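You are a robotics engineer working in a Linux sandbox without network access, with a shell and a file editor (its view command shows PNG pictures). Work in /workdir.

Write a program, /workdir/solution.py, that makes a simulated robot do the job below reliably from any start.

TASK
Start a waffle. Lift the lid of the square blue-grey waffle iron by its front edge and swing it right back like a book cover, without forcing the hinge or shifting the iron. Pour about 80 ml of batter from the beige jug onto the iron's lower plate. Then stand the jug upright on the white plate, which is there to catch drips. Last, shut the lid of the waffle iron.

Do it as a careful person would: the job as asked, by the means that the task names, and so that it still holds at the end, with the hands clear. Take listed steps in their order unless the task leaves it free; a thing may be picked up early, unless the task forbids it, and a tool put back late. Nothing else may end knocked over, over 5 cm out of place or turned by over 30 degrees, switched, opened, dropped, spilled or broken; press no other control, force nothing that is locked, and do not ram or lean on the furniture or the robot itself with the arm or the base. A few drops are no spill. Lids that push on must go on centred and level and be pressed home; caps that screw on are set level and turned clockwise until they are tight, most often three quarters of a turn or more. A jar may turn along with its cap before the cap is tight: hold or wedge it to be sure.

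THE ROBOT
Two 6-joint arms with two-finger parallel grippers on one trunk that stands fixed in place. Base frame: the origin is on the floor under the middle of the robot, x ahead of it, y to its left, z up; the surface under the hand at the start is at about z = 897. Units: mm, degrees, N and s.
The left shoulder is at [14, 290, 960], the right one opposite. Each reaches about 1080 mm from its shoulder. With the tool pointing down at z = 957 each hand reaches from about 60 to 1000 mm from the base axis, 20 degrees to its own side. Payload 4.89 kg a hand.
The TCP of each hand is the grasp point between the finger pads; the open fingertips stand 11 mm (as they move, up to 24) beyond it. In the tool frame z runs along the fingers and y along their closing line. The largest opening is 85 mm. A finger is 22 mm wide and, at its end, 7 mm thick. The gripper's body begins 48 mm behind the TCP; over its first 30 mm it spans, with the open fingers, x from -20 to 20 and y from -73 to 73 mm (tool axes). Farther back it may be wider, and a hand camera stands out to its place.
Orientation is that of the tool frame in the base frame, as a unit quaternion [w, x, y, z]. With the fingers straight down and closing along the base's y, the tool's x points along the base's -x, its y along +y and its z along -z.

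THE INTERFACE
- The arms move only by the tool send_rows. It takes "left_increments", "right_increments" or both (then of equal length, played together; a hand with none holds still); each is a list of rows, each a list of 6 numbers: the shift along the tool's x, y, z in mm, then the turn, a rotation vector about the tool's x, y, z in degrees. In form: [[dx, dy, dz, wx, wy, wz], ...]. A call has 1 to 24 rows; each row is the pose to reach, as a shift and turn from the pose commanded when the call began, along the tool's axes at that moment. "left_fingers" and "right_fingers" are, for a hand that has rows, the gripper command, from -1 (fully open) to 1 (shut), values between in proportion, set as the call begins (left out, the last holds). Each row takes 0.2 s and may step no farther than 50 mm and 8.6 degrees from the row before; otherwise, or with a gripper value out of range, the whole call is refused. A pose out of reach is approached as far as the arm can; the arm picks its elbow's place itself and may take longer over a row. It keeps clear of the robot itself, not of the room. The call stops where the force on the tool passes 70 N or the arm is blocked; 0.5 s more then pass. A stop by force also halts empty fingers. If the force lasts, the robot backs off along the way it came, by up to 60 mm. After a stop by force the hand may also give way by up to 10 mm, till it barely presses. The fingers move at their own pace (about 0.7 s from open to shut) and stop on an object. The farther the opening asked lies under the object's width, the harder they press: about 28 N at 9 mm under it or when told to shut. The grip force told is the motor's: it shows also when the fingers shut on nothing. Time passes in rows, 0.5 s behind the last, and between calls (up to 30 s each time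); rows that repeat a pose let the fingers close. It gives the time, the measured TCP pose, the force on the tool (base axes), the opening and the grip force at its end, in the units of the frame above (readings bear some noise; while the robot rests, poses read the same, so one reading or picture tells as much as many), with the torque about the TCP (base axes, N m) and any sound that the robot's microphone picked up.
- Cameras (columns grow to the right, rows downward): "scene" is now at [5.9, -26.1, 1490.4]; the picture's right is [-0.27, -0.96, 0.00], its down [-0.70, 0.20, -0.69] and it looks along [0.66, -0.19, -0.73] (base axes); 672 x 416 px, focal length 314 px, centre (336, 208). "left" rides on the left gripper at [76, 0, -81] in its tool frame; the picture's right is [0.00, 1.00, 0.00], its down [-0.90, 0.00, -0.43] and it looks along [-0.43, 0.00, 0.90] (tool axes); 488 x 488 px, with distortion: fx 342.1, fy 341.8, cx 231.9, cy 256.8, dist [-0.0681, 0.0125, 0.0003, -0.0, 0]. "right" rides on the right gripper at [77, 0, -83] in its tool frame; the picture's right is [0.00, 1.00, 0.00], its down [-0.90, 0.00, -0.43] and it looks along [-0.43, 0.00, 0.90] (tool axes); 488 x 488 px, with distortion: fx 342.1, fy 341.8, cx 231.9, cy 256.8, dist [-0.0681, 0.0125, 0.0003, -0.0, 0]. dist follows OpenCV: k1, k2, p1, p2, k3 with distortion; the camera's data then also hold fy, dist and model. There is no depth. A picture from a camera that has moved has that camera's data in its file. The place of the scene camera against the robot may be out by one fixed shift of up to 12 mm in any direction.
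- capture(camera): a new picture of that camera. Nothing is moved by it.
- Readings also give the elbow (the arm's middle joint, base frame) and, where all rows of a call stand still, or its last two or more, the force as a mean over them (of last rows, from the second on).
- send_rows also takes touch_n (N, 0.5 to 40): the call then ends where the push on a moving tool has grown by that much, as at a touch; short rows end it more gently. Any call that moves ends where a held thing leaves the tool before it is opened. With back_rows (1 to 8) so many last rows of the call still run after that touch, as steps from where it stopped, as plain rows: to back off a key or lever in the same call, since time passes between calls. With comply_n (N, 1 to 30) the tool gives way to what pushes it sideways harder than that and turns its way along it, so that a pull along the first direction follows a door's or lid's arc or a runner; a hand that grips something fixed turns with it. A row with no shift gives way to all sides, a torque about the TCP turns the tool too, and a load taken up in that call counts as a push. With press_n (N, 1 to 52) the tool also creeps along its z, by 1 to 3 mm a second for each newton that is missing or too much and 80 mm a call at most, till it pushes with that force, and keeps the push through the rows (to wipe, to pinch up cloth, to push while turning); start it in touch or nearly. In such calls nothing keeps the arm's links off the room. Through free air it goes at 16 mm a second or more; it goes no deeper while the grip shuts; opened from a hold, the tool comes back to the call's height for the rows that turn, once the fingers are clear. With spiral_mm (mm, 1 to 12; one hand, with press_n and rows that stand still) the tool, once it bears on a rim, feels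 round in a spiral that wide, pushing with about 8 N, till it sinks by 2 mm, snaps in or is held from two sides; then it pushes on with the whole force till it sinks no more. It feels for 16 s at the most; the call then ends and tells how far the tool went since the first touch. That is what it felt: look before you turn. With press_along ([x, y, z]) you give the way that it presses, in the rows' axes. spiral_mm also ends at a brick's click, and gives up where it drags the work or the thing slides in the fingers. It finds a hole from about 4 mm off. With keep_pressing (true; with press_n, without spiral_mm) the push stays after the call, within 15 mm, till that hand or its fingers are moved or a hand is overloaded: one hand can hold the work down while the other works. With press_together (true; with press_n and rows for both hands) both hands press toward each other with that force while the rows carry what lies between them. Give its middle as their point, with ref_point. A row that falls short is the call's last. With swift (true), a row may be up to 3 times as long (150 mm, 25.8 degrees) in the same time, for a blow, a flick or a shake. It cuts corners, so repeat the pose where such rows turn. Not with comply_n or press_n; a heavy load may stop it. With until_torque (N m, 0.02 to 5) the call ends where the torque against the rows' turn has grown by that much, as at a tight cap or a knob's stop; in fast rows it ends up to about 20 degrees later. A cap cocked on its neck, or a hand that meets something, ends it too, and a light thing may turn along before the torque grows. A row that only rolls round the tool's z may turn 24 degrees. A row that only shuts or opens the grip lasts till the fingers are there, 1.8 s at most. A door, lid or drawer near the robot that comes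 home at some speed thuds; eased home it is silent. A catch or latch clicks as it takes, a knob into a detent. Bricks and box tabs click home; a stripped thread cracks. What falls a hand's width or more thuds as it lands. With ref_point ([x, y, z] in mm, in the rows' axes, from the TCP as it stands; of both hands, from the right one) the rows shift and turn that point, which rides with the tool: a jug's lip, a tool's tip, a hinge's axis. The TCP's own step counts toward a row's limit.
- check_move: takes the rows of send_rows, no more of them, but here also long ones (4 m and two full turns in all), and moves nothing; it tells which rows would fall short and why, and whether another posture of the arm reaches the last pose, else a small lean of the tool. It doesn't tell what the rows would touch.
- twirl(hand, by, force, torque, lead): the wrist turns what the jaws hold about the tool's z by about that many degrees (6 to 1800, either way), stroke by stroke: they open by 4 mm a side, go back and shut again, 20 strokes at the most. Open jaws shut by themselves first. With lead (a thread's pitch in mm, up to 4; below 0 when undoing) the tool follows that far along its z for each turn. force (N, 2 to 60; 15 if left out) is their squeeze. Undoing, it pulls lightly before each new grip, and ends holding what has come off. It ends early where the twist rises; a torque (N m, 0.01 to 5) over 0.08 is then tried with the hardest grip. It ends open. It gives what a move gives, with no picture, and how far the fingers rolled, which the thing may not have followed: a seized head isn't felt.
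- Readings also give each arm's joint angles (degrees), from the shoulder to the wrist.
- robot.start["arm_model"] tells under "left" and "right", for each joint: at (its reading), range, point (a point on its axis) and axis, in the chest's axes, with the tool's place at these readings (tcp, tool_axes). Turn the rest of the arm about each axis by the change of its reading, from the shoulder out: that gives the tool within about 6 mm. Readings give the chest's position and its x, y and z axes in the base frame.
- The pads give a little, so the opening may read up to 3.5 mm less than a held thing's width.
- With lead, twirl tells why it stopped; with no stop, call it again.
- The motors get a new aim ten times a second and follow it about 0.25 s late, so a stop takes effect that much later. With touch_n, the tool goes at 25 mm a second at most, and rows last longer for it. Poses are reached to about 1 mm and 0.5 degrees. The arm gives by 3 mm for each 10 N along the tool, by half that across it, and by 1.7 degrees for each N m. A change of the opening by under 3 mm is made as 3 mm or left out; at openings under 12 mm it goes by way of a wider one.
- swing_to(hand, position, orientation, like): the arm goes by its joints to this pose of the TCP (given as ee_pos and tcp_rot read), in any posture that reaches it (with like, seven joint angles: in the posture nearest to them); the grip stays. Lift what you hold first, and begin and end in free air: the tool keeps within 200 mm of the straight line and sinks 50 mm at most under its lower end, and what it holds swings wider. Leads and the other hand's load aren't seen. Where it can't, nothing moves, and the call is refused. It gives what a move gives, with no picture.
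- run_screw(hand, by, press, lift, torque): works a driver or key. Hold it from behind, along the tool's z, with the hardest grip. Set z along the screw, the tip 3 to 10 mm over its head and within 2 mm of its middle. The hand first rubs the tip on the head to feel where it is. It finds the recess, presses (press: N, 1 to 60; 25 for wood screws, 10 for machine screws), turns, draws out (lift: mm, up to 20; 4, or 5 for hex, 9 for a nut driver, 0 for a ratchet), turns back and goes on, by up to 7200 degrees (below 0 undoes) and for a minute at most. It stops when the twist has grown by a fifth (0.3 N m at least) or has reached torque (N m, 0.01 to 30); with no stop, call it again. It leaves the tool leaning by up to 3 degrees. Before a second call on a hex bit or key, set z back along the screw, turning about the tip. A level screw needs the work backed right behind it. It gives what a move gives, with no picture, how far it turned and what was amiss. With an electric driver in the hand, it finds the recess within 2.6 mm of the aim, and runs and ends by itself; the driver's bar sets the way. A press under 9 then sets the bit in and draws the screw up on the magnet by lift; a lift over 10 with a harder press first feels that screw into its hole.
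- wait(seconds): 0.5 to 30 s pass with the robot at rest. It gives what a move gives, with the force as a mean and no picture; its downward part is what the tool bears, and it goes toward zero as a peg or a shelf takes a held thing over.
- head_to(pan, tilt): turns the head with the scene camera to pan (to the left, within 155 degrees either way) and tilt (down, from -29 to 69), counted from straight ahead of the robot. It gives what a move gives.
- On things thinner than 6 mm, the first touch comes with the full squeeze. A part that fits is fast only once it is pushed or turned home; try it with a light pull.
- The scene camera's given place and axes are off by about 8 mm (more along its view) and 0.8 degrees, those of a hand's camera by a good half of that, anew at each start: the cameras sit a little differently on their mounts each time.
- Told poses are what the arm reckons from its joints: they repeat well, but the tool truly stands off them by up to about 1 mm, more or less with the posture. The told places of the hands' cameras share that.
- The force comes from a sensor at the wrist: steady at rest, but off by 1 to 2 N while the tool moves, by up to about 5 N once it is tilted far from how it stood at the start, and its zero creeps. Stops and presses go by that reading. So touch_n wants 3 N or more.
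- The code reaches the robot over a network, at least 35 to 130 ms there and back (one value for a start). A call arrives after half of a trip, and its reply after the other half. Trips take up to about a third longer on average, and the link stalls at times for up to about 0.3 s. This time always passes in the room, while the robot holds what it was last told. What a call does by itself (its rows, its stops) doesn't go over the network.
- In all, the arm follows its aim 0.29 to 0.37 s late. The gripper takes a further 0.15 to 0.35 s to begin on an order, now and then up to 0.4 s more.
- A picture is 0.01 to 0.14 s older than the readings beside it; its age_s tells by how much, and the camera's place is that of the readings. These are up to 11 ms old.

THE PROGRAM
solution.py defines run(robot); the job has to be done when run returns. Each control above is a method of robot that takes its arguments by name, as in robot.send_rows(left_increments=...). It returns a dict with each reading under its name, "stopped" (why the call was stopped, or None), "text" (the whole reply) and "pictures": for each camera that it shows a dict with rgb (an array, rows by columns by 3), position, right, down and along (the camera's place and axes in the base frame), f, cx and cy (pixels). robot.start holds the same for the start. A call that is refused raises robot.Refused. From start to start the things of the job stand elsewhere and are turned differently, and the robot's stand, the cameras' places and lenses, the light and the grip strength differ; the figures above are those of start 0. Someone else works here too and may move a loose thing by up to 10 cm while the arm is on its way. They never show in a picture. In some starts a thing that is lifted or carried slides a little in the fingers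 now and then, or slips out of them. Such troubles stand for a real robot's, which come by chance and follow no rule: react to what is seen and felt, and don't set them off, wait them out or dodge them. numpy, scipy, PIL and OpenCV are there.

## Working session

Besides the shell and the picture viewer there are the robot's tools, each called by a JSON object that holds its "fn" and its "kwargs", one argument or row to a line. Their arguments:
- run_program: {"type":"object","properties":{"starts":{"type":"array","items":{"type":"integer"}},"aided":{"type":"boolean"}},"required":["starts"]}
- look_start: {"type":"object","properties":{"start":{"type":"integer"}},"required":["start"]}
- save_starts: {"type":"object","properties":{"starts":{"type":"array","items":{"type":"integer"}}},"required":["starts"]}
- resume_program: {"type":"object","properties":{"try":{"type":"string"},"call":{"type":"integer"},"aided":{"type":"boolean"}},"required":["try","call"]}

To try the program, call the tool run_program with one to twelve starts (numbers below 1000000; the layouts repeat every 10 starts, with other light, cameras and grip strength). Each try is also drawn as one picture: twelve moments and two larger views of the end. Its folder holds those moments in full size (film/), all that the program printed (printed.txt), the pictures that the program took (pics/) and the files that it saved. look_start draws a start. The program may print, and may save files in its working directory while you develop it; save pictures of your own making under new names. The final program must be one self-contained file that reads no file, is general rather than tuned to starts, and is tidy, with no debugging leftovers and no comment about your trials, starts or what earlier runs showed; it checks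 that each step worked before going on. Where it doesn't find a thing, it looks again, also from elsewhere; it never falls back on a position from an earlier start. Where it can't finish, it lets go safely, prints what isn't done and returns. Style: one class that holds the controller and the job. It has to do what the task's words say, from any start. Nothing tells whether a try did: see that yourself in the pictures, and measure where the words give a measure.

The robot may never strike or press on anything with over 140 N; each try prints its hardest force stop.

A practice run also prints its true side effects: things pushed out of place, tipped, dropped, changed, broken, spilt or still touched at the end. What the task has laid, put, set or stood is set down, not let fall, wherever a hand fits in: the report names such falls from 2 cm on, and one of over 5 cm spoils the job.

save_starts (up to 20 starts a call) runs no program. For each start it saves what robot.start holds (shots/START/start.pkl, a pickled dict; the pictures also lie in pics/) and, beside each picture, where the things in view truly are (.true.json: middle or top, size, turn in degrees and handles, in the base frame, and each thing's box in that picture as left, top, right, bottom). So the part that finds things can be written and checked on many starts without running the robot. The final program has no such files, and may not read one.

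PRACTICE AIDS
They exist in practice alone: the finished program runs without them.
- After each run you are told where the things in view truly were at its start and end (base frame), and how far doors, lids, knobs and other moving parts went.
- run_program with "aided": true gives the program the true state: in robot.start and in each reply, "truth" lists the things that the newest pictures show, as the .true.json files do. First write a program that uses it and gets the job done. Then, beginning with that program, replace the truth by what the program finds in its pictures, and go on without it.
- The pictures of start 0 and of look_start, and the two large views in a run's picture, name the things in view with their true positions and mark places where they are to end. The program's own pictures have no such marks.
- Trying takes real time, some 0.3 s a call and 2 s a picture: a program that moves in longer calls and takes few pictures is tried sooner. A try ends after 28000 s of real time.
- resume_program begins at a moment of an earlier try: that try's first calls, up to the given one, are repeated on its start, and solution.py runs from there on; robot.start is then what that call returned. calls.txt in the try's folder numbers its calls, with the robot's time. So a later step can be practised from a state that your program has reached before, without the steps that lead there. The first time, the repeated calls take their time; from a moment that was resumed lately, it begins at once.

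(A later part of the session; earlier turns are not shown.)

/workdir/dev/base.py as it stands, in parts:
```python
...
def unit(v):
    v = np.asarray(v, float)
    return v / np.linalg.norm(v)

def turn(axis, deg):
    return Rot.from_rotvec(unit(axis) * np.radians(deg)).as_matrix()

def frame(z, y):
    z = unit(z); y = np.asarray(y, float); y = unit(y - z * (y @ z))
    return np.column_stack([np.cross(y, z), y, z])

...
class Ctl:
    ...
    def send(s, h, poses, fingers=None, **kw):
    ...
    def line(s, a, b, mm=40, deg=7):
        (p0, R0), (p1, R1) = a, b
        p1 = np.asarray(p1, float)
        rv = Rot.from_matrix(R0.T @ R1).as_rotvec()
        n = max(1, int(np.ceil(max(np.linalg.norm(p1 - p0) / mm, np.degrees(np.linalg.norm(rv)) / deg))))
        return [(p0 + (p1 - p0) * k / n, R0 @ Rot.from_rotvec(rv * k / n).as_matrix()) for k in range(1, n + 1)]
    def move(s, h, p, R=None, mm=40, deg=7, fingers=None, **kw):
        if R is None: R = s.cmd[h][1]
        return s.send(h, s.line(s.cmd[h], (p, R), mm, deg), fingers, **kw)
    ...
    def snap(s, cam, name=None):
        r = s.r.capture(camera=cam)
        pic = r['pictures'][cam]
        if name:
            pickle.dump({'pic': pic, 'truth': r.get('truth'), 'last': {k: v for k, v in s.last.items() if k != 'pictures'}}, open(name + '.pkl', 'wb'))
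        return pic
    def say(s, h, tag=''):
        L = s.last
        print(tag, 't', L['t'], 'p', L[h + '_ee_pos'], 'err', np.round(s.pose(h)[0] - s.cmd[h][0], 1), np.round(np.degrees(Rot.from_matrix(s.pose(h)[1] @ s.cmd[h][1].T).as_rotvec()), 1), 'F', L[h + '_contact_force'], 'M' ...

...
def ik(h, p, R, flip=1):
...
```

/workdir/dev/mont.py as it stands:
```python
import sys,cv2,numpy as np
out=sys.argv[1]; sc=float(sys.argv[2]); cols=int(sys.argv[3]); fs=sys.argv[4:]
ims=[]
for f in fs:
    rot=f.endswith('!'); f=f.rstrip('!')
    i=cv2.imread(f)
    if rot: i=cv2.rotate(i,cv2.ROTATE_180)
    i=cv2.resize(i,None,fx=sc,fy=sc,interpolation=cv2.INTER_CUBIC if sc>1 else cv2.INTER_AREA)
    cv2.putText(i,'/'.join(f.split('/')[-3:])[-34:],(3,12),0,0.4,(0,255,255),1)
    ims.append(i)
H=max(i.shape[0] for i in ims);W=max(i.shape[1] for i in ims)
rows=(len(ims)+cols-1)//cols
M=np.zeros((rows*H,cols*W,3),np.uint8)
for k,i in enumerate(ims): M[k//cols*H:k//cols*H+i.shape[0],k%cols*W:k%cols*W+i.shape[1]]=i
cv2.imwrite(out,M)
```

View /workdir/dev/v.png

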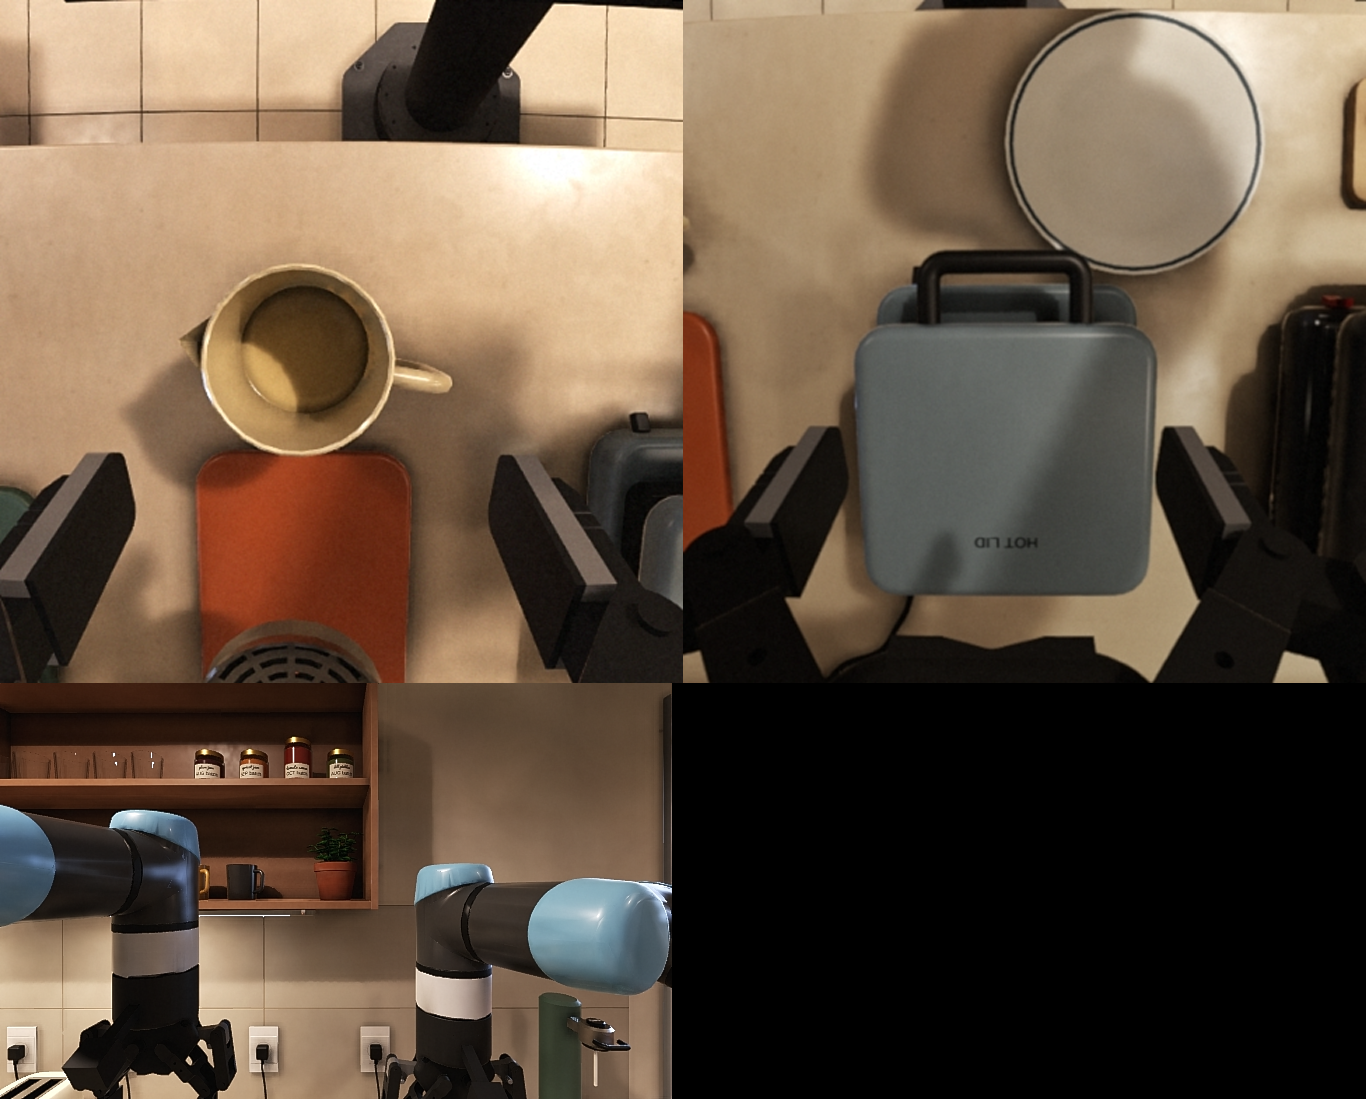

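```bash
cd /workdir; d=runs/003_start0/pics; python3 dev/mont.py dev/v.png 1 3 $d/004_right.png! $d/007_right.png! $d/009_right.png! $d/013_left.png! $d/015_left.png! $d/017_left.png!; cat runs/003_start0/calls.txt
```

```text
1 2.1 s send_rows
2 2.2 s capture
3 4.0 s send_rows
4 4.0 s capture
5 5.3 s send_rows
6 5.4 s capture
7 7.0 s send_rows
8 7.1 s capture
9 9.7 s send_rows
10 12.3 s send_rows
11 12.3 s capture
12 14.1 s send_rows
13 14.1 s capture
14 16.3 s send_rows
15 16.3 s capture
```

View /workdir/dev/v.png

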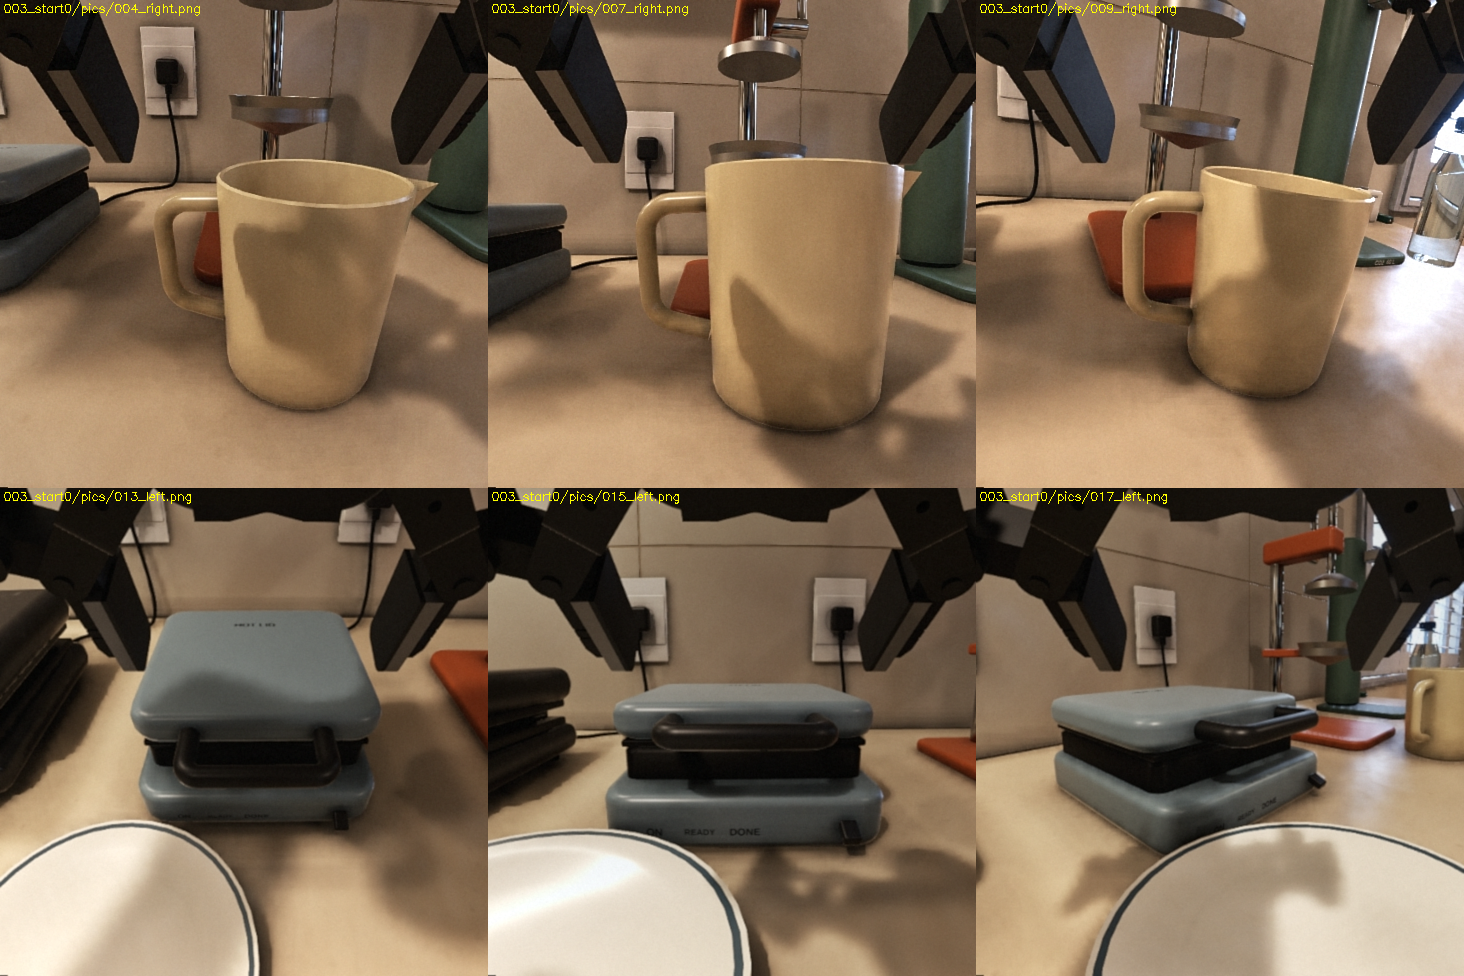

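```bash
cd /workdir; cat >> dev/base.py <<'E'

class View:
    def __init__(s, pic):
        s.rgb = pic['rgb']; s.pos = np.array(pic['position'], float)
        s.R = np.array([pic['right'], pic['down'], pic['along']], float)
        s.K = np.array([[pic['f'], 0, pic['cx']], [0, pic.get('fy', pic['f']), pic['cy']], [0, 0, 1.]])
        s.dist = np.array(pic.get('dist', np.zeros(5)), float)
    def proj(s, P):
        c = (np.asarray(P, float) - s.pos) @ s.R.T
        x, y = c[..., 0] / c[..., 2], c[..., 1] / c[..., 2]
        k1, k2, p1, p2, k3 = s.dist
        r2 = x * x + y * y; g = 1 + r2 * (k1 + r2 * (k2 + r2 * k3))
        return np.stack([s.K[0, 0] * (x * g + 2 * p1 * x * y + p2 * (r2 + 2 * x * x)) + s.K[0, 2], s.K[1, 1] * (y * g + p1 * (r2 + 2 * y * y) + 2 * p2 * x * y) + s.K[1, 2]], -1)
    def ray(s, uv):
        n = cv2.undistortPoints(np.asarray(uv, float).reshape(-1, 1, 2), s.K, s.dist).reshape(-1, 2)
        return np.c_[n, np.ones(len(n))] @ s.R
    def plane(s, o, u, v, nu, nv):
        """resample picture on a plane: pixel (i,j) = o + j*u + i*v"""
        j, i = np.meshgrid(np.arange(nu), np.arange(nv))
        P = np.asarray(o, float) + j[..., None] * np.asarray(u, float) + i[..., None] * np.asarray(v, float)
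        uv = s.proj(P).astype(np.float32)
        return cv2.remap(s.rgb, uv[..., 0], uv[..., 1], cv2.INTER_CUBIC)
E
cat > dev/g1.py <<'E'
import sys; sys.path.insert(0,'dev')
from base import *
V=lambda f:View(pickle.load(open(f,'rb'))['pic'])
yaw=np.radians(-100); ex=np.array([np.cos(yaw),np.sin(yaw),0]); ey=np.array([-ex[1],ex[0],0])
C=np.array([538,-257,897.])
def grid(im,u0,v0,s,sv=-1):
    im=np.ascontiguousarray(im[...,::-1])
    for k in range(-300,301,10):
        x=int((k-u0)*s); y=int((k-v0)*s*sv)
        col=(0,255,255) if k%50==0 else (120,120,0)
        ov=im.copy()
        cv2.line(ov,(x,0),(x,2000),col,1); cv2.line(ov,(0,y),(2000,y),col,1)
        im=cv2.addWeighted(ov,0.5,im,0.5,0)
        if k%20==0:
            cv2.putText(im,str(k),(x+1,10),0,0.35,(255,255,255),1); cv2.putText(im,str(k),(1,y-1),0,0.35,(255,255,255),1)
    return im
if __name__=='__main__':
    s=4
    a=[grid(V(f'runs/003_start0/jug{i}.pkl').plane(C-90*ex+[0,0,135],ex/s,np.array([0,0,-1])/s,180*s,150*s),-90,135,s) for i in (2,3)]
    b=[grid(V(f).plane(C-90*ex+75*ey+[0,0,120],ex/s,-ey/s,180*s,150*s),-90,75,s) for f in ('runs/002_start0/jugtop.pkl','runs/003_start0/jug0.pkl')]
    cv2.imwrite('dev/v.png',np.vstack([np.hstack(a),np.hstack(b)]))
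E
python3 dev/g1.py
```

```text
(no output)
```

View /workdir/dev/v.png

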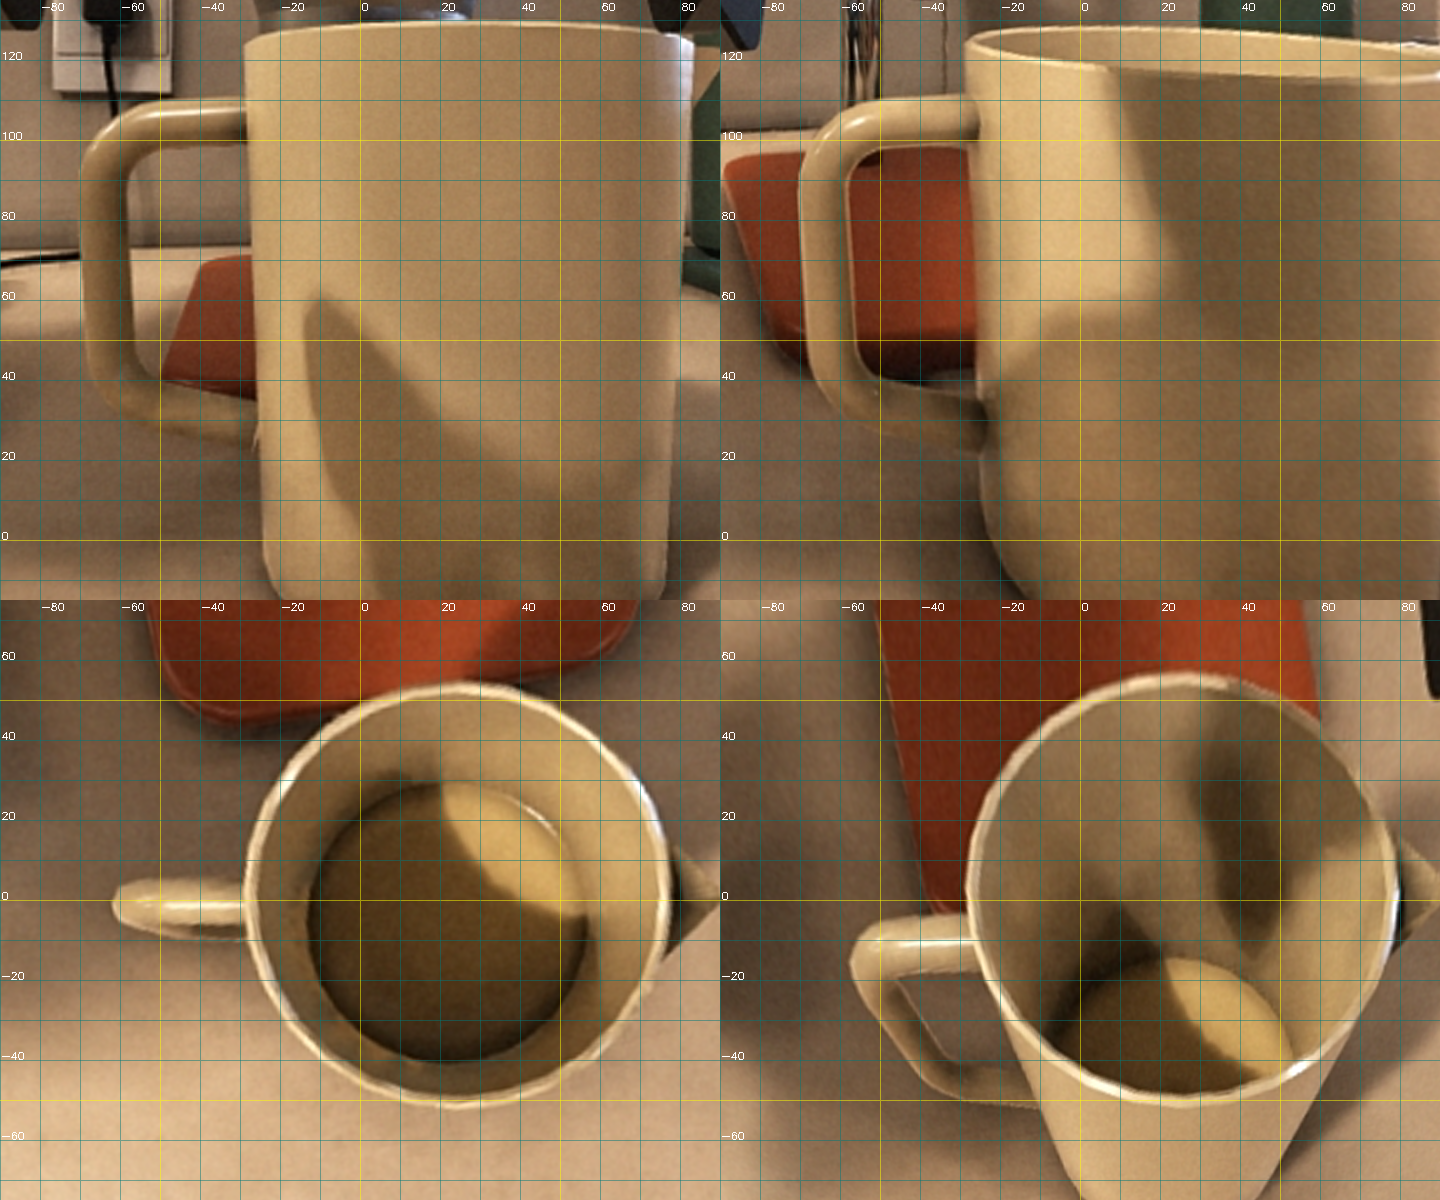

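```bash
cd /workdir; cat > dev/g2.py <<'E'
import sys; sys.path.insert(0,'dev')
from g1 import *
s=2.5
C=np.array([700,50,0.])
a=[grid(V('runs/002_start0/irontop.pkl').plane(C+[-140,-130,z],np.array([1,0,0])/s,np.array([0,1,0])/s,int(280*s),int(260*s)),-140,-130,s,1) for z in (980,)]
a+=[grid(V('runs/003_start0/iron0.pkl').plane(C+[-140,-130,z],np.array([1,0,0])/s,np.array([0,1,0])/s,int(280*s),int(260*s)),-140,-130,s,1) for z in (980,)]
cv2.imwrite('dev/v.png',np.hstack(a))
E
python3 dev/g2.py
cat > dev/e3.py <<'E'
def lidang(r):
    for t in r.get('truth') or []:
        if t['name'] == 'waffle iron lid': a = t['now']
        if t['name'] == 'waffle iron': b = t['centre'], t['yaw'], t['tilt']
    try: return a, b
    except Exception: return None
def run(robot):
    c = Ctl(robot)
    h = 'left'
    piv = np.array([820, 50, 967.]); bar0 = np.array([585, 50, 980.])
    def bar(a): return piv + turn([0, 1, 0], a) @ (bar0 - piv)
    def ori(b, s):
        z = turn([0, 1, 0], b) @ [1, 0, 0]
        return frame(z, s * np.cross(z, [0, 1, 0]))
    for s in (1, -1):
        print(s, ori(30, s)[:, 0], ik(h, bar(0), ori(30, s)), ik(h, bar(100), ori(30, s)))
    s = 1 if ori(30, 1)[1, 0] < 0 else -1
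    R = ori(30, s)
    c.move('right', [300, -300, 1300])
    c.move(h, [400, 100, 1200], ori(60, s), fingers=0.0); c.say(h)
    c.move(h, bar(0) - 80 * R[:, 2], R); c.say(h)
    c.snap(h, 'pre')
    c.move(h, bar(0), R, mm=10, touch_n=8); c.say(h)
    c.snap(h, 'at')
    c.move(h, bar(0), R, fingers=1); c.say(h, 'shut')
    c.last = robot.wait(seconds=1); c.say(h); print(c.last['left_mean force'])
    for a in (2, 5, 10, 20, 30, 40, 50, 60, 70, 80, 85, 90, 94, 96, 98, 99, 100):
        a0 = getattr(c, 'a', 0)
        n = int(np.ceil((a - a0) / 3))
        c.send(h, [(bar(x), R) for x in np.linspace(a0, a, n + 1)[1:]])
        c.a = a
        c.last = robot.wait(seconds=0.6)
        F = np.array(c.last['left_mean force']); rad = unit(bar(a) - piv); tan = np.cross([0, 1, 0], rad)
        print(a, 'rad', round(F @ rad, 1), 'tan', round(F @ tan, 1), 'y', F[1], 'M', c.last['left_moment'], c.last['left_grip_width'], lidang(c.last))
        if a in (50, 98): c.snap(h, f'a{a}')
    c.move(h, bar(100), R, fingers=0.3); c.say(h, 'open')
    c.move(h, bar(100) - 100 * R[:, 2], R, mm=15); c.say(h)
    c.snap(h, 'post')
    c.move(h, [400, 200, 1250], ori(60, s)); c.say(h)
    c.move(h, [345, 250, 1300], frame([0, 0, -1], [0, 1, 0])); c.say(h)
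    robot.head_to(pan=4, tilt=35)
    c.snap('scene', 'open')
E
cat dev/base.py dev/e3.py > solution.py
```

```text
(no output)
```

View /workdir/dev/v.png

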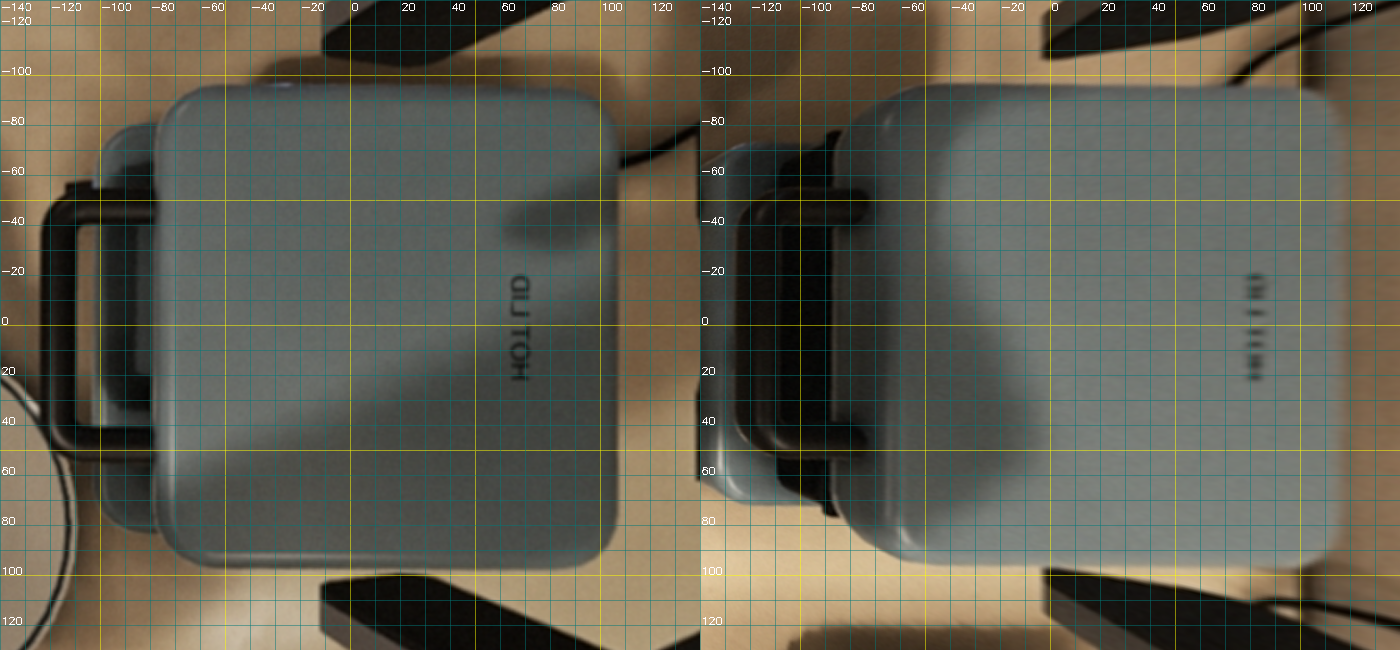

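{"fn": "run_program", "kwargs": {
  "starts": [0],
  "aided": true
}}

```text
start 0: the program ran to its end; ended at 68 s after 51 calls; force stops 0; side effects: none; picture: runs/004_start0/film.png
truly, at the start (base frame, mm): waffle iron lid middle [716.0, 50.0, 979.0], turned to -0.0 degrees (shut 0.0, open 100.0); batter jug middle [538.0, -257.0, 957.0], turned -100.0 degrees; waffle iron middle [711.0, 50.0, 929.0], turned -90.0 degrees; side plate middle [490.0, 150.0, 908.0], turned 90.0 degrees; citrus press ram middle [720.0, -280.0, 1161.0], slid to -0.0 (shut 0.0, open 70.0)
truly, at the end (base frame, mm): waffle iron lid middle [850.0, 50.0, 1068.0], turned to 100.0 degrees (shut 0.0, open 100.0); batter jug middle [538.0, -257.0, 957.0], turned -100.0 degrees; waffle iron middle [711.0, 51.0, 929.0], turned -90.0 degrees; side plate middle [490.0, 150.0, 908.0], turned 90.0 degrees; sandwich middle [477.0, 419.0, 931.0], turned -90.0 degrees; citrus press ram middle [720.0, -280.0, 1161.0], slid to -0.0 (shut 0.0, open 70.0)
truly, parts that move: waffle iron lid turns from 0 (shut) to 100 (open) degrees: -0 at the start, -0 to 100 on the way, 100 at the end; citrus press ram slides from 0 (shut) to 70 (open) mm: -0 at the start, -0 to -0 on the way, -0 at the end; waffle iron switch turns from -25 (shut) to 25 (open) degrees: -25 at the start, -25 to -25 on the way, -25 at the end; sandwich press switch turns from -7 (shut) to 7 (open) degrees: -7 at the start, -7 to -7 on the way, -7 at the end; tableware top drawer slides from 0 (shut) to 440 (open) mm: 0 at the start, 0 to 0 on the way, 0 at the end; sandwich press lid turns from 0 (shut) to 100 (open) degrees: -0 at the start, -0 to -0 on the way, -0 at the end; citrus press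 lever turns from 0 (shut) to 90 (open) degrees: -0 at the start, -0 to -0 on the way, -0 at the end
79.8] err [-0.2 -0.6 -0.2] [-0.4 -0.1 -0. ] F [0.2, 0.3, -1.5] M [-0.33, -0.04, 0.16] w 15.6 gf 27.7 q [33.6, 26.3, 0.0, 119.2, 200.9, 118.6, 108.5]
[-0.14, 0.13, -1.63]
2 rad 0.9 tan -7.1 y 0.78 M [-0.27, -0.01, 0.13] 15.6 (1.7, ([711.0, 50.0, 929.0], -90.0, 0))
5 rad 0.2 tan -6.6 y 0.88 M [-0.28, 0.0, 0.05] 15.6 (4.8, ([711.0, 50.0, 929.0], -90.0, 0))
10 rad 1.3 tan -6.6 y 0.91 M [-0.23, -0.01, 0.15] 15.6 (9.8, ([711.0, 50.0, 929.0], -90.0, 0))
20 rad -1.0 tan -6.5 y 0.77 M [-0.23, -0.06, 0.02] 15.6 (20.0, ([711.0, 50.0, 929.0], -90.0, 0))
30 rad -2.3 tan -5.5 y 0.24 M [-0.2, 0.01, -0.01] 15.6 (30.0, ([711.0, 50.0, 929.0], -90.0, 0))
40 rad -2.5 tan -4.4 y 1.01 M [-0.16, 0.12, -0.01] 15.6 (40.1, ([711.0, 50.0, 929.0], -90.0, 0))
50 rad -3.5 tan -3.9 y 1.04 M [-0.16, -0.04, -0.08] 15.6 (50.2, ([711.0, 50.0, 929.0], -90.0, 0))
60 rad -3.5 tan -2.9 y -0.48 M [-0.12, 0.08, -0.12] 15.6 (60.2, ([711.0, 50.0, 929.0], -90.0, 0))
70 rad -4.6 tan -2.6 y 0.61 M [-0.13, 0.02, -0.17] 15.6 (70.4, ([711.0, 50.0, 929.0], -90.0, 0))
80 rad -4.7 tan -1.1 y 2.09 M [-0.08, 0.09, -0.18] 15.6 (80.4, ([711.0, 50.0, 929.0], -90.0, 0))
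85 rad -5.3 tan -0.6 y 2.18 M [-0.05, 0.14, -0.11] 15.6 (85.6, ([711.0, 50.0, 929.0], -90.0, 0))
90 rad -5.0 tan -0.3 y 3.59 M [-0.09, 0.02, -0.23] 15.6 (90.6, ([711.0, 50.0, 929.0], -90.0, 0))
94 rad -4.8 tan -1.0 y 2.49 M [-0.05, 0.1, -0.14] 15.6 (94.9, ([711.0, 50.0, 929.0], -90.0, 0))
96 rad -6.2 tan -0.2 y 1.25 M [-0.02, 0.11, -0.11] 15.6 (96.9, ([711.0, 50.0, 929.0], -90.0, 0))
98 rad -6.4 tan 0.4 y 2.06 M [-0.03, 0.1, -0.13] 15.6 (99.0, ([711.0, 50.0, 929.0], -90.0, 0))
99 rad -7.6 tan -0.6 y 2.31 M [-0.02, 0.0, -0.1] 15.6 (100.0, ([711.0, 50.0, 929.0], -90.0, 0))
100 rad -8.2 tan -6.7 y 2.9 M [-0.03, 0.09, -0.3] 15.6 (100.0, ([712.0, 51.0, 929.0], -90.0, 0))
open t 57.8 p [870.1, 48.9, 1196.8] err [-3.5 -1.1  0.6] [ 0.3  0.1 -0.6] F [0.6, 1.2, -2.7] M [-0.23, -0.25, -0.17] w 29.9 gf 0.2 q [20.6, 36.7, 0.0, 63.2, 158.2, 107.4, 100.1]
 t 59.9 p [787.1, 49.2, 1246.3] err [ 0.1 -0.8  0.1] [ 0.2 -0.5 -0.1] F [1.8, 1.0, -1.5] M [-0.19, -0.04, -0.14] w 29.9 gf 0.0 q [23.5, 25.4, 0.0, 73.9, 157.5, 110.3, 101.9]
 t 62.9 p [400.2, 199.7, 1249.8] err [ 0.2 -0.3 -0.2] [-0.1 -0.2 -0.3] F [1.1, 0.8, -0.8] M [-0.14, 0.09, -0.09] w 29.9 gf 0.0 q [19.4, -27.1, 0.0, 106.4, 108.0, 99.3, 106.7]
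 t 66.5 p [345.8, 249.9, 1300.5] err [ 0.8 -0.1  0.5] [-0.2 -0.2 -0.2] F [0.5, 0.1, 0.0] M [-0.02, 0.08, 0.0] w 29.9 gf 0.1 q [6.8, -19.8, 0.0, 82.1, 62.5, 89.8, 6.7]
```

View /workdir/runs/004_start0/film.png

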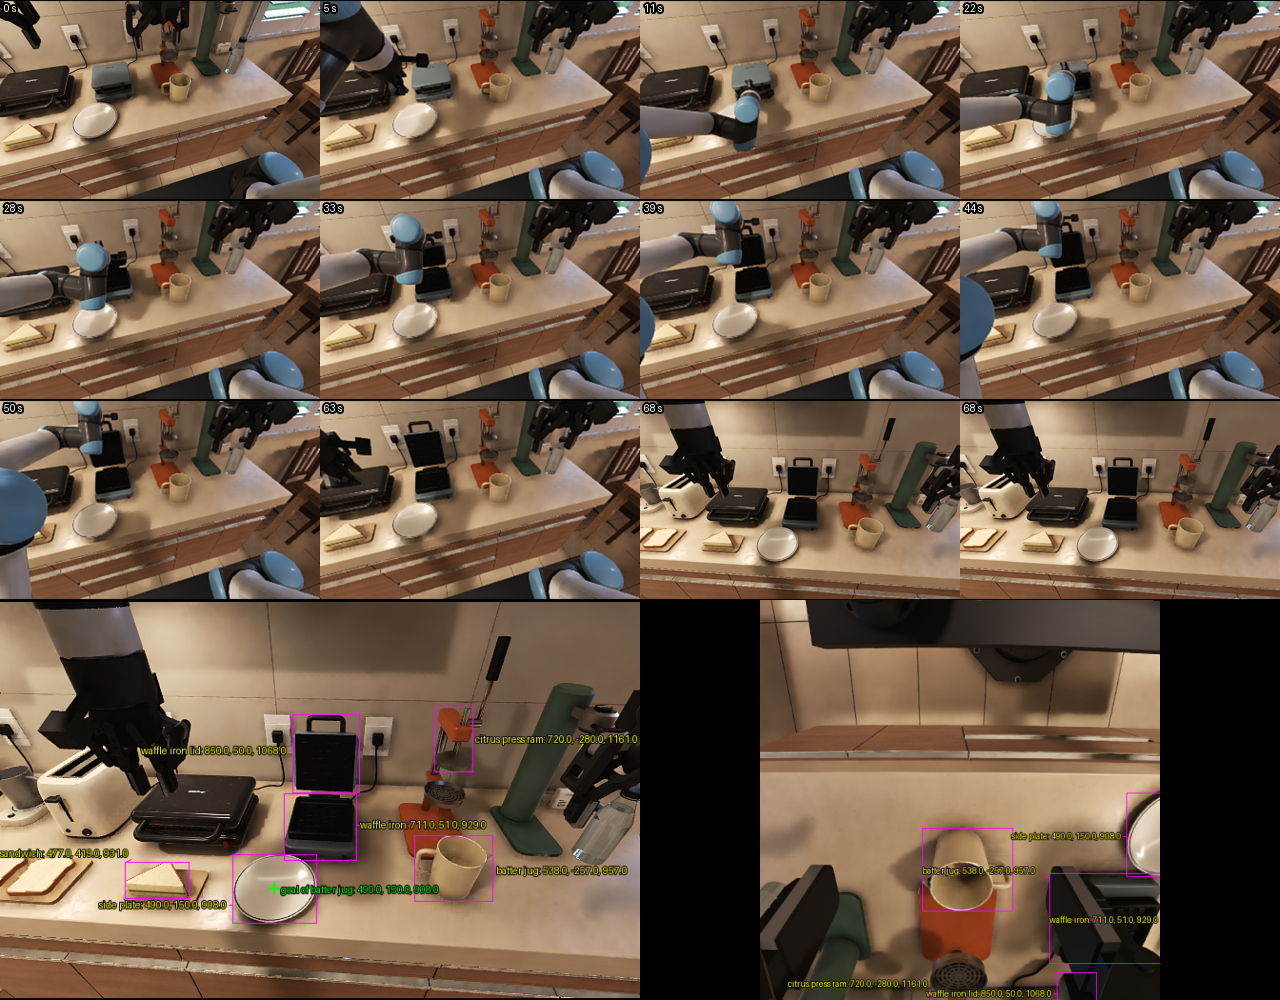

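```bash
cd /workdir; head -8 runs/004_start0/printed.txt; ls runs/004_start0/pics | grep png | tr '\n' ' '
```

```text
1 [-0.  1.  0.] [ 33.55453237  26.19936075 119.16662437 200.65184354 118.59913284
 -71.65305545] [ 20.5850518   37.16783224  62.61580444 158.12035957 107.72762208
 -79.36436154]
-1 [ 0. -1. -0.] [ 33.55453237  26.19936075 119.16662437 200.65184354 118.59913284
 108.34694455] [ 20.5850518   37.16783224  62.61580444 158.12035957 107.72762208
 100.63563846]
 t 5.3 p [400.1, 99.6, 1199.9] err [ 0.1 -0.4 -0.1] [ 0.1 -0.1 -0.1] F [1.1, -0.3, -1.0] M [-0.02, 0.08, 0.01] w 43.2 gf 0.0 q [35.5, -16.2, 0.0, 106.4, 115.4, 106.9, 121.5]
 t 7.3 p [516.2, 49.9, 1020.1] err [ 0.5 -0.1  0.1] [ 0.1  0.  -0.3] F [1.4, 0.5, -1.8] M [-0.19, -0.09, -0.08] w 43.2 gf 0.2 q [38.7, 16.5, 0.0, 125.1, 195.2, 122.7, 111.7]
000_left.png 000_right.png 000_scene.png 005_left.png 008_left.png 028_left.png 049_left.png 057_left.png 062_scene.png 
```

```bash
cd /workdir; d=runs/004_start0/pics; python3 dev/mont.py dev/v.png 0.8 4 $d/005_left.png $d/008_left.png $d/049_left.png $d/057_left.png; tail -4 runs/004_start0/calls.txt
```

```text
48 62.9 s send_rows
49 66.5 s send_rows
50 67.7 s head_to
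51 67.8 s capture
```

View /workdir/dev/v.png

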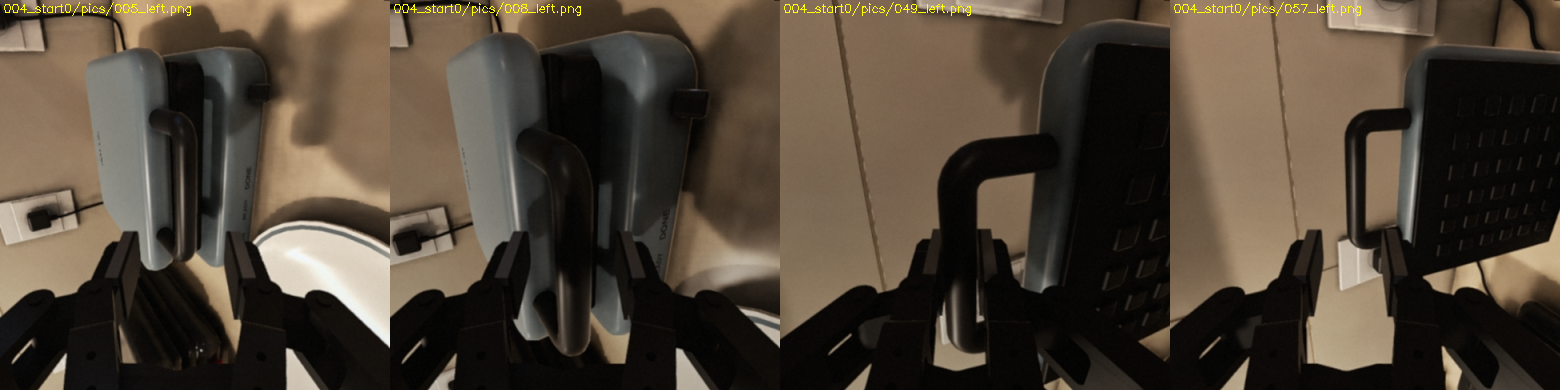

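```bash
cd /workdir; cat >> dev/base.py <<'E'

def thing(r, name):
    for t in r.get('truth') or []:
        if t['name'] == name: return t
def jug_true(r):
    t = thing(r, 'batter jug')
    a = np.radians(t['yaw'])
    return np.array([t['centre'][0] + 21 * np.cos(a), t['centre'][1] + 21 * np.sin(a), t['foot_top_z'][0]]), t['yaw']
def grasp_in_jug(r, z, alpha, up):
    a = np.radians(alpha)
    return np.array([-r, 0, z], float), frame([np.cos(a), 0, -np.sin(a)], [0, -up, 0])
def compose(a, b): return a[0] + a[1] @ b[0], a[1] @ b[1]
def inverse(a): return -a[1].T @ a[0], a[1].T
E
cat > dev/k2.py <<'E'
import sys; sys.path.insert(0,'dev')
from base import *
np.set_printoptions(precision=0,suppress=True,linewidth=150)
J=(np.array([534.4,-277.7,897]),turn([0,0,1],-100))
for al in (0,15,30,45):
  for up in (1,-1):
    G=grasp_in_jug(85,65,al,up)
    T=compose(J,G)
    print(al,up,T[1][:,0].round(2).tolist(),ik('left',*T,1),ik('left',*T,-1))
    for az in (-100,-60,-30,0):
        out=[]
        for th in (0,70):
            R=turn([0,0,1],az)@turn([0,1,0],th)
            lip=np.array([715,50,1030 if th else 1100.])-15*turn([0,0,1],az)[:,0]
            T=compose((lip-R@[52,0,120],R),G)
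            out+=[ik('left',*T,1)]
        print('      ',az,*out)
E
python3 dev/k2.py
```

```text
0 1 [0.0, 0.0, 1.0] [  23.   63.   76.  229.   13. -180.] [ 23.  45.  76.  31. -13.   0.]
       -100 [-12.  51.  52.  12.  22.  -0.] [ 4. 29. 55. 82. 70. 83.]
       -60 [ -13.   38.  115.  243.   17. -180.] [  7.  12.  82. 107.  74. 128.]
       -30 [   7.   32.  132.  254.   67. -180.] [ 15.   8.  89. 116.  85. 166.]
       0 [  38.   38.  116.  244.  128. -180.] [  26.   12.   84.  114.   99. -156.]
0 -1 [0.0, 0.0, -1.0] [ 23.  63.  76. 229.  13.  -0.] [ 23.  45.  76.  31. -13. 180.]
       -100 [ -12.   51.   52.   12.   22. -180.] [  4.  29.  55.  82.  70. -97.]
       -60 [-13.  38. 115. 243.  17.  -0.] [  7.  12.  82. 107.  74. -52.]
       -30 [  7.  32. 132. 254.  67.  -0.] [ 15.   8.  89. 116.  85. -14.]
       0 [ 38.  38. 116. 244. 128.  -0.] [ 26.  12.  84. 114.  99.  24.]
15 1 [-0.04, -0.25, 0.97] [ 24.  47.  92. 181.  20. 134.] [ 24.  53.  55. -30. -20. -46.]
       -100 [-11.  40.  65.  51.  26.  33.] [ 9. 31. 51. 82. 85. 89.]
       -60 [-12.  21. 124. 194.  23. 141.] [ 11.  18.  70.  92.  86. 131.]
       -30 [  7.  19. 134. 227.  68. 174.] [ 17.  15.  74.  95.  89. 167.]
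       0 [  37.   27.  120.  218.  125. -169.] [  23.   18.   70.   93.   92. -157.]
15 -1 [0.04, 0.25, -0.97] [ 24.  47.  92. 181.  20. -46.] [ 24.  53.  55. -30. -20. 134.]
       -100 [ -11.   40.   65.   51.   26. -147.] [  9.  31.  51.  82.  85. -91.]
       -60 [-12.  21. 124. 194.  23. -39.] [ 11.  18.  70.  92.  86. -49.]
       -30 [  7.  19. 134. 227.  68.  -6.] [ 17.  15.  74.  95.  89. -13.]
       0 [ 37.  27. 120. 218. 125.  11.] [23. 18. 70. 93. 92. 23.]
30 1 [-0.09, -0.49, 0.87] [ 26.  38.  92. 156.  34. 120.] [ 26.  57.  43. -54. -34. -60.]
       -100 [-10.  34.  70.  74.  35.  54.] [ 14.  33.  48.  80. 100.  94.]
       -60 [ -9.  11. 121. 163.  36. 127.] [ 15.  27.  56.  75.  97. 136.]
       -30 [  9.   8. 132. 198.  72. 169.] [ 18.  25.  58.  73.  92. 168.]
       0 [  35.   17.  119.  191.  120. -161.] [  21.   27.   55.   73.   86. -159.]
30 -1 [0.09, 0.49, -0.87] [ 26.  38.  92. 156.  34. -60.] [ 26.  57.  43. -54. -34. 120.]
       -100 [ -10.   34.   70.   74.   35. -126.] [ 14.  33.  48.  80. 100. -86.]
       -60 [ -9.  11. 121. 163.  36. -53.] [ 15.  27.  56.  75.  97. -44.]
       -30 [  9.   8. 132. 198.  72. -11.] [ 18.  25.  58.  73.  92. -12.]
       0 [ 35.  17. 119. 191. 120.  19.] [21. 27. 55. 73. 86. 21.]
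45 1 [-0.12, -0.7, 0.71] [ 29.  35.  87. 140.  48. 116.] [ 29.  62.  28. -72. -48. -64.]
       -100 [-7. 31. 71. 86. 47. 67.] [ 18.  36.  45.  77. 115.  99.]
       -60 [ -5.   8. 114. 144.  50. 123.] [ 19.  37.  40.  57. 106. 141.]
       -30 [ 11.   3. 124. 171.  77. 166.] [ 19.  38.  37.  50.  95. 170.]
       0 [  32.   11.  114.  165.  112. -156.] [  19.   38.   37.   51.   82. -162.]
45 -1 [0.12, 0.7, -0.71] [ 29.  35.  87. 140.  48. -64.] [ 29.  62.  28. -72. -48. 116.]
       -100 [  -7.   31.   71.   86.   47. -113.] [ 18.  36.  45.  77. 115. -81.]
       -60 [ -5.   8. 114. 144.  50. -57.] [ 19.  37.  40.  57. 106. -39.]
       -30 [ 11.   3. 124. 171.  77. -14.] [ 19.  38.  37.  50.  95. -10.]
       0 [ 32.  11. 114. 165. 112.  24.] [19. 38. 37. 51. 82. 18.]
```

```bash
cd /workdir; cat > dev/e4.py <<'E'
def run(robot):
    c = Ctl(robot)
    h = 'left'
    def tr(tag):
        t = thing(c.last, 'batter jug'); print(tag, t['centre'], t['yaw'], t['tilt'], t['foot_top_z'], {k: v for k, v in t.items() if k not in ('centre', 'yaw', 'tilt', 'foot_top_z', 'size', 'name', 'box')})
    def weigh(tag, s=2):
        c.last = robot.wait(seconds=s); print(tag, c.last['t'], c.last[h + '_mean force'], c.last[h + '_moment'], c.last[h + '_grip_width'], c.last[h + '_gripper_force'])
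    first = True
    for r, z, al in ((88, 65, 30), (86, 50, 35), (86, 97, 30)):
        p, yaw = jug_true(c.last)
        T = compose((p, turn([0, 0, 1], yaw)), grasp_in_jug(r, z, al, 1))
        pre = T[0] - 70 * T[1][:, 2]
        if first:
            c.move(h, [450, 100, 1250], turn([0, 0, 1], 90) @ frame([0, 0, -1], [0, 1, 0]), fingers=0.1)
            c.move(h, pre + [0, 0, 100], T[1]); first = False
        c.move(h, pre, T[1]); c.say(h)
        c.snap(h, f'pre{z}')
        c.move(h, T[0], T[1], mm=10, touch_n=6)
        for k in range(3): weigh('empty')
        c.move(h, T[0], T[1], fingers=1); c.say(h, 'shut'); tr('shut')
        c.snap(h, f'shut{z}')
        c.move(h, T[0] + [0, 0, 25], T[1], mm=5); c.say(h, 'lift'); tr('lift')
        for k in range(4): weigh('held'); tr('held')
        c.snap(h, f'held{z}')
        c.move(h, T[0] + [0, 0, 0.5], T[1], mm=5); c.say(h, 'down'); tr('down')
        c.move(h, T[0], T[1], fingers=0.1); tr('rel')
        c.move(h, pre, T[1], mm=15)
E
cat dev/base.py dev/e4.py > solution.py
```

```text
(no output)
```

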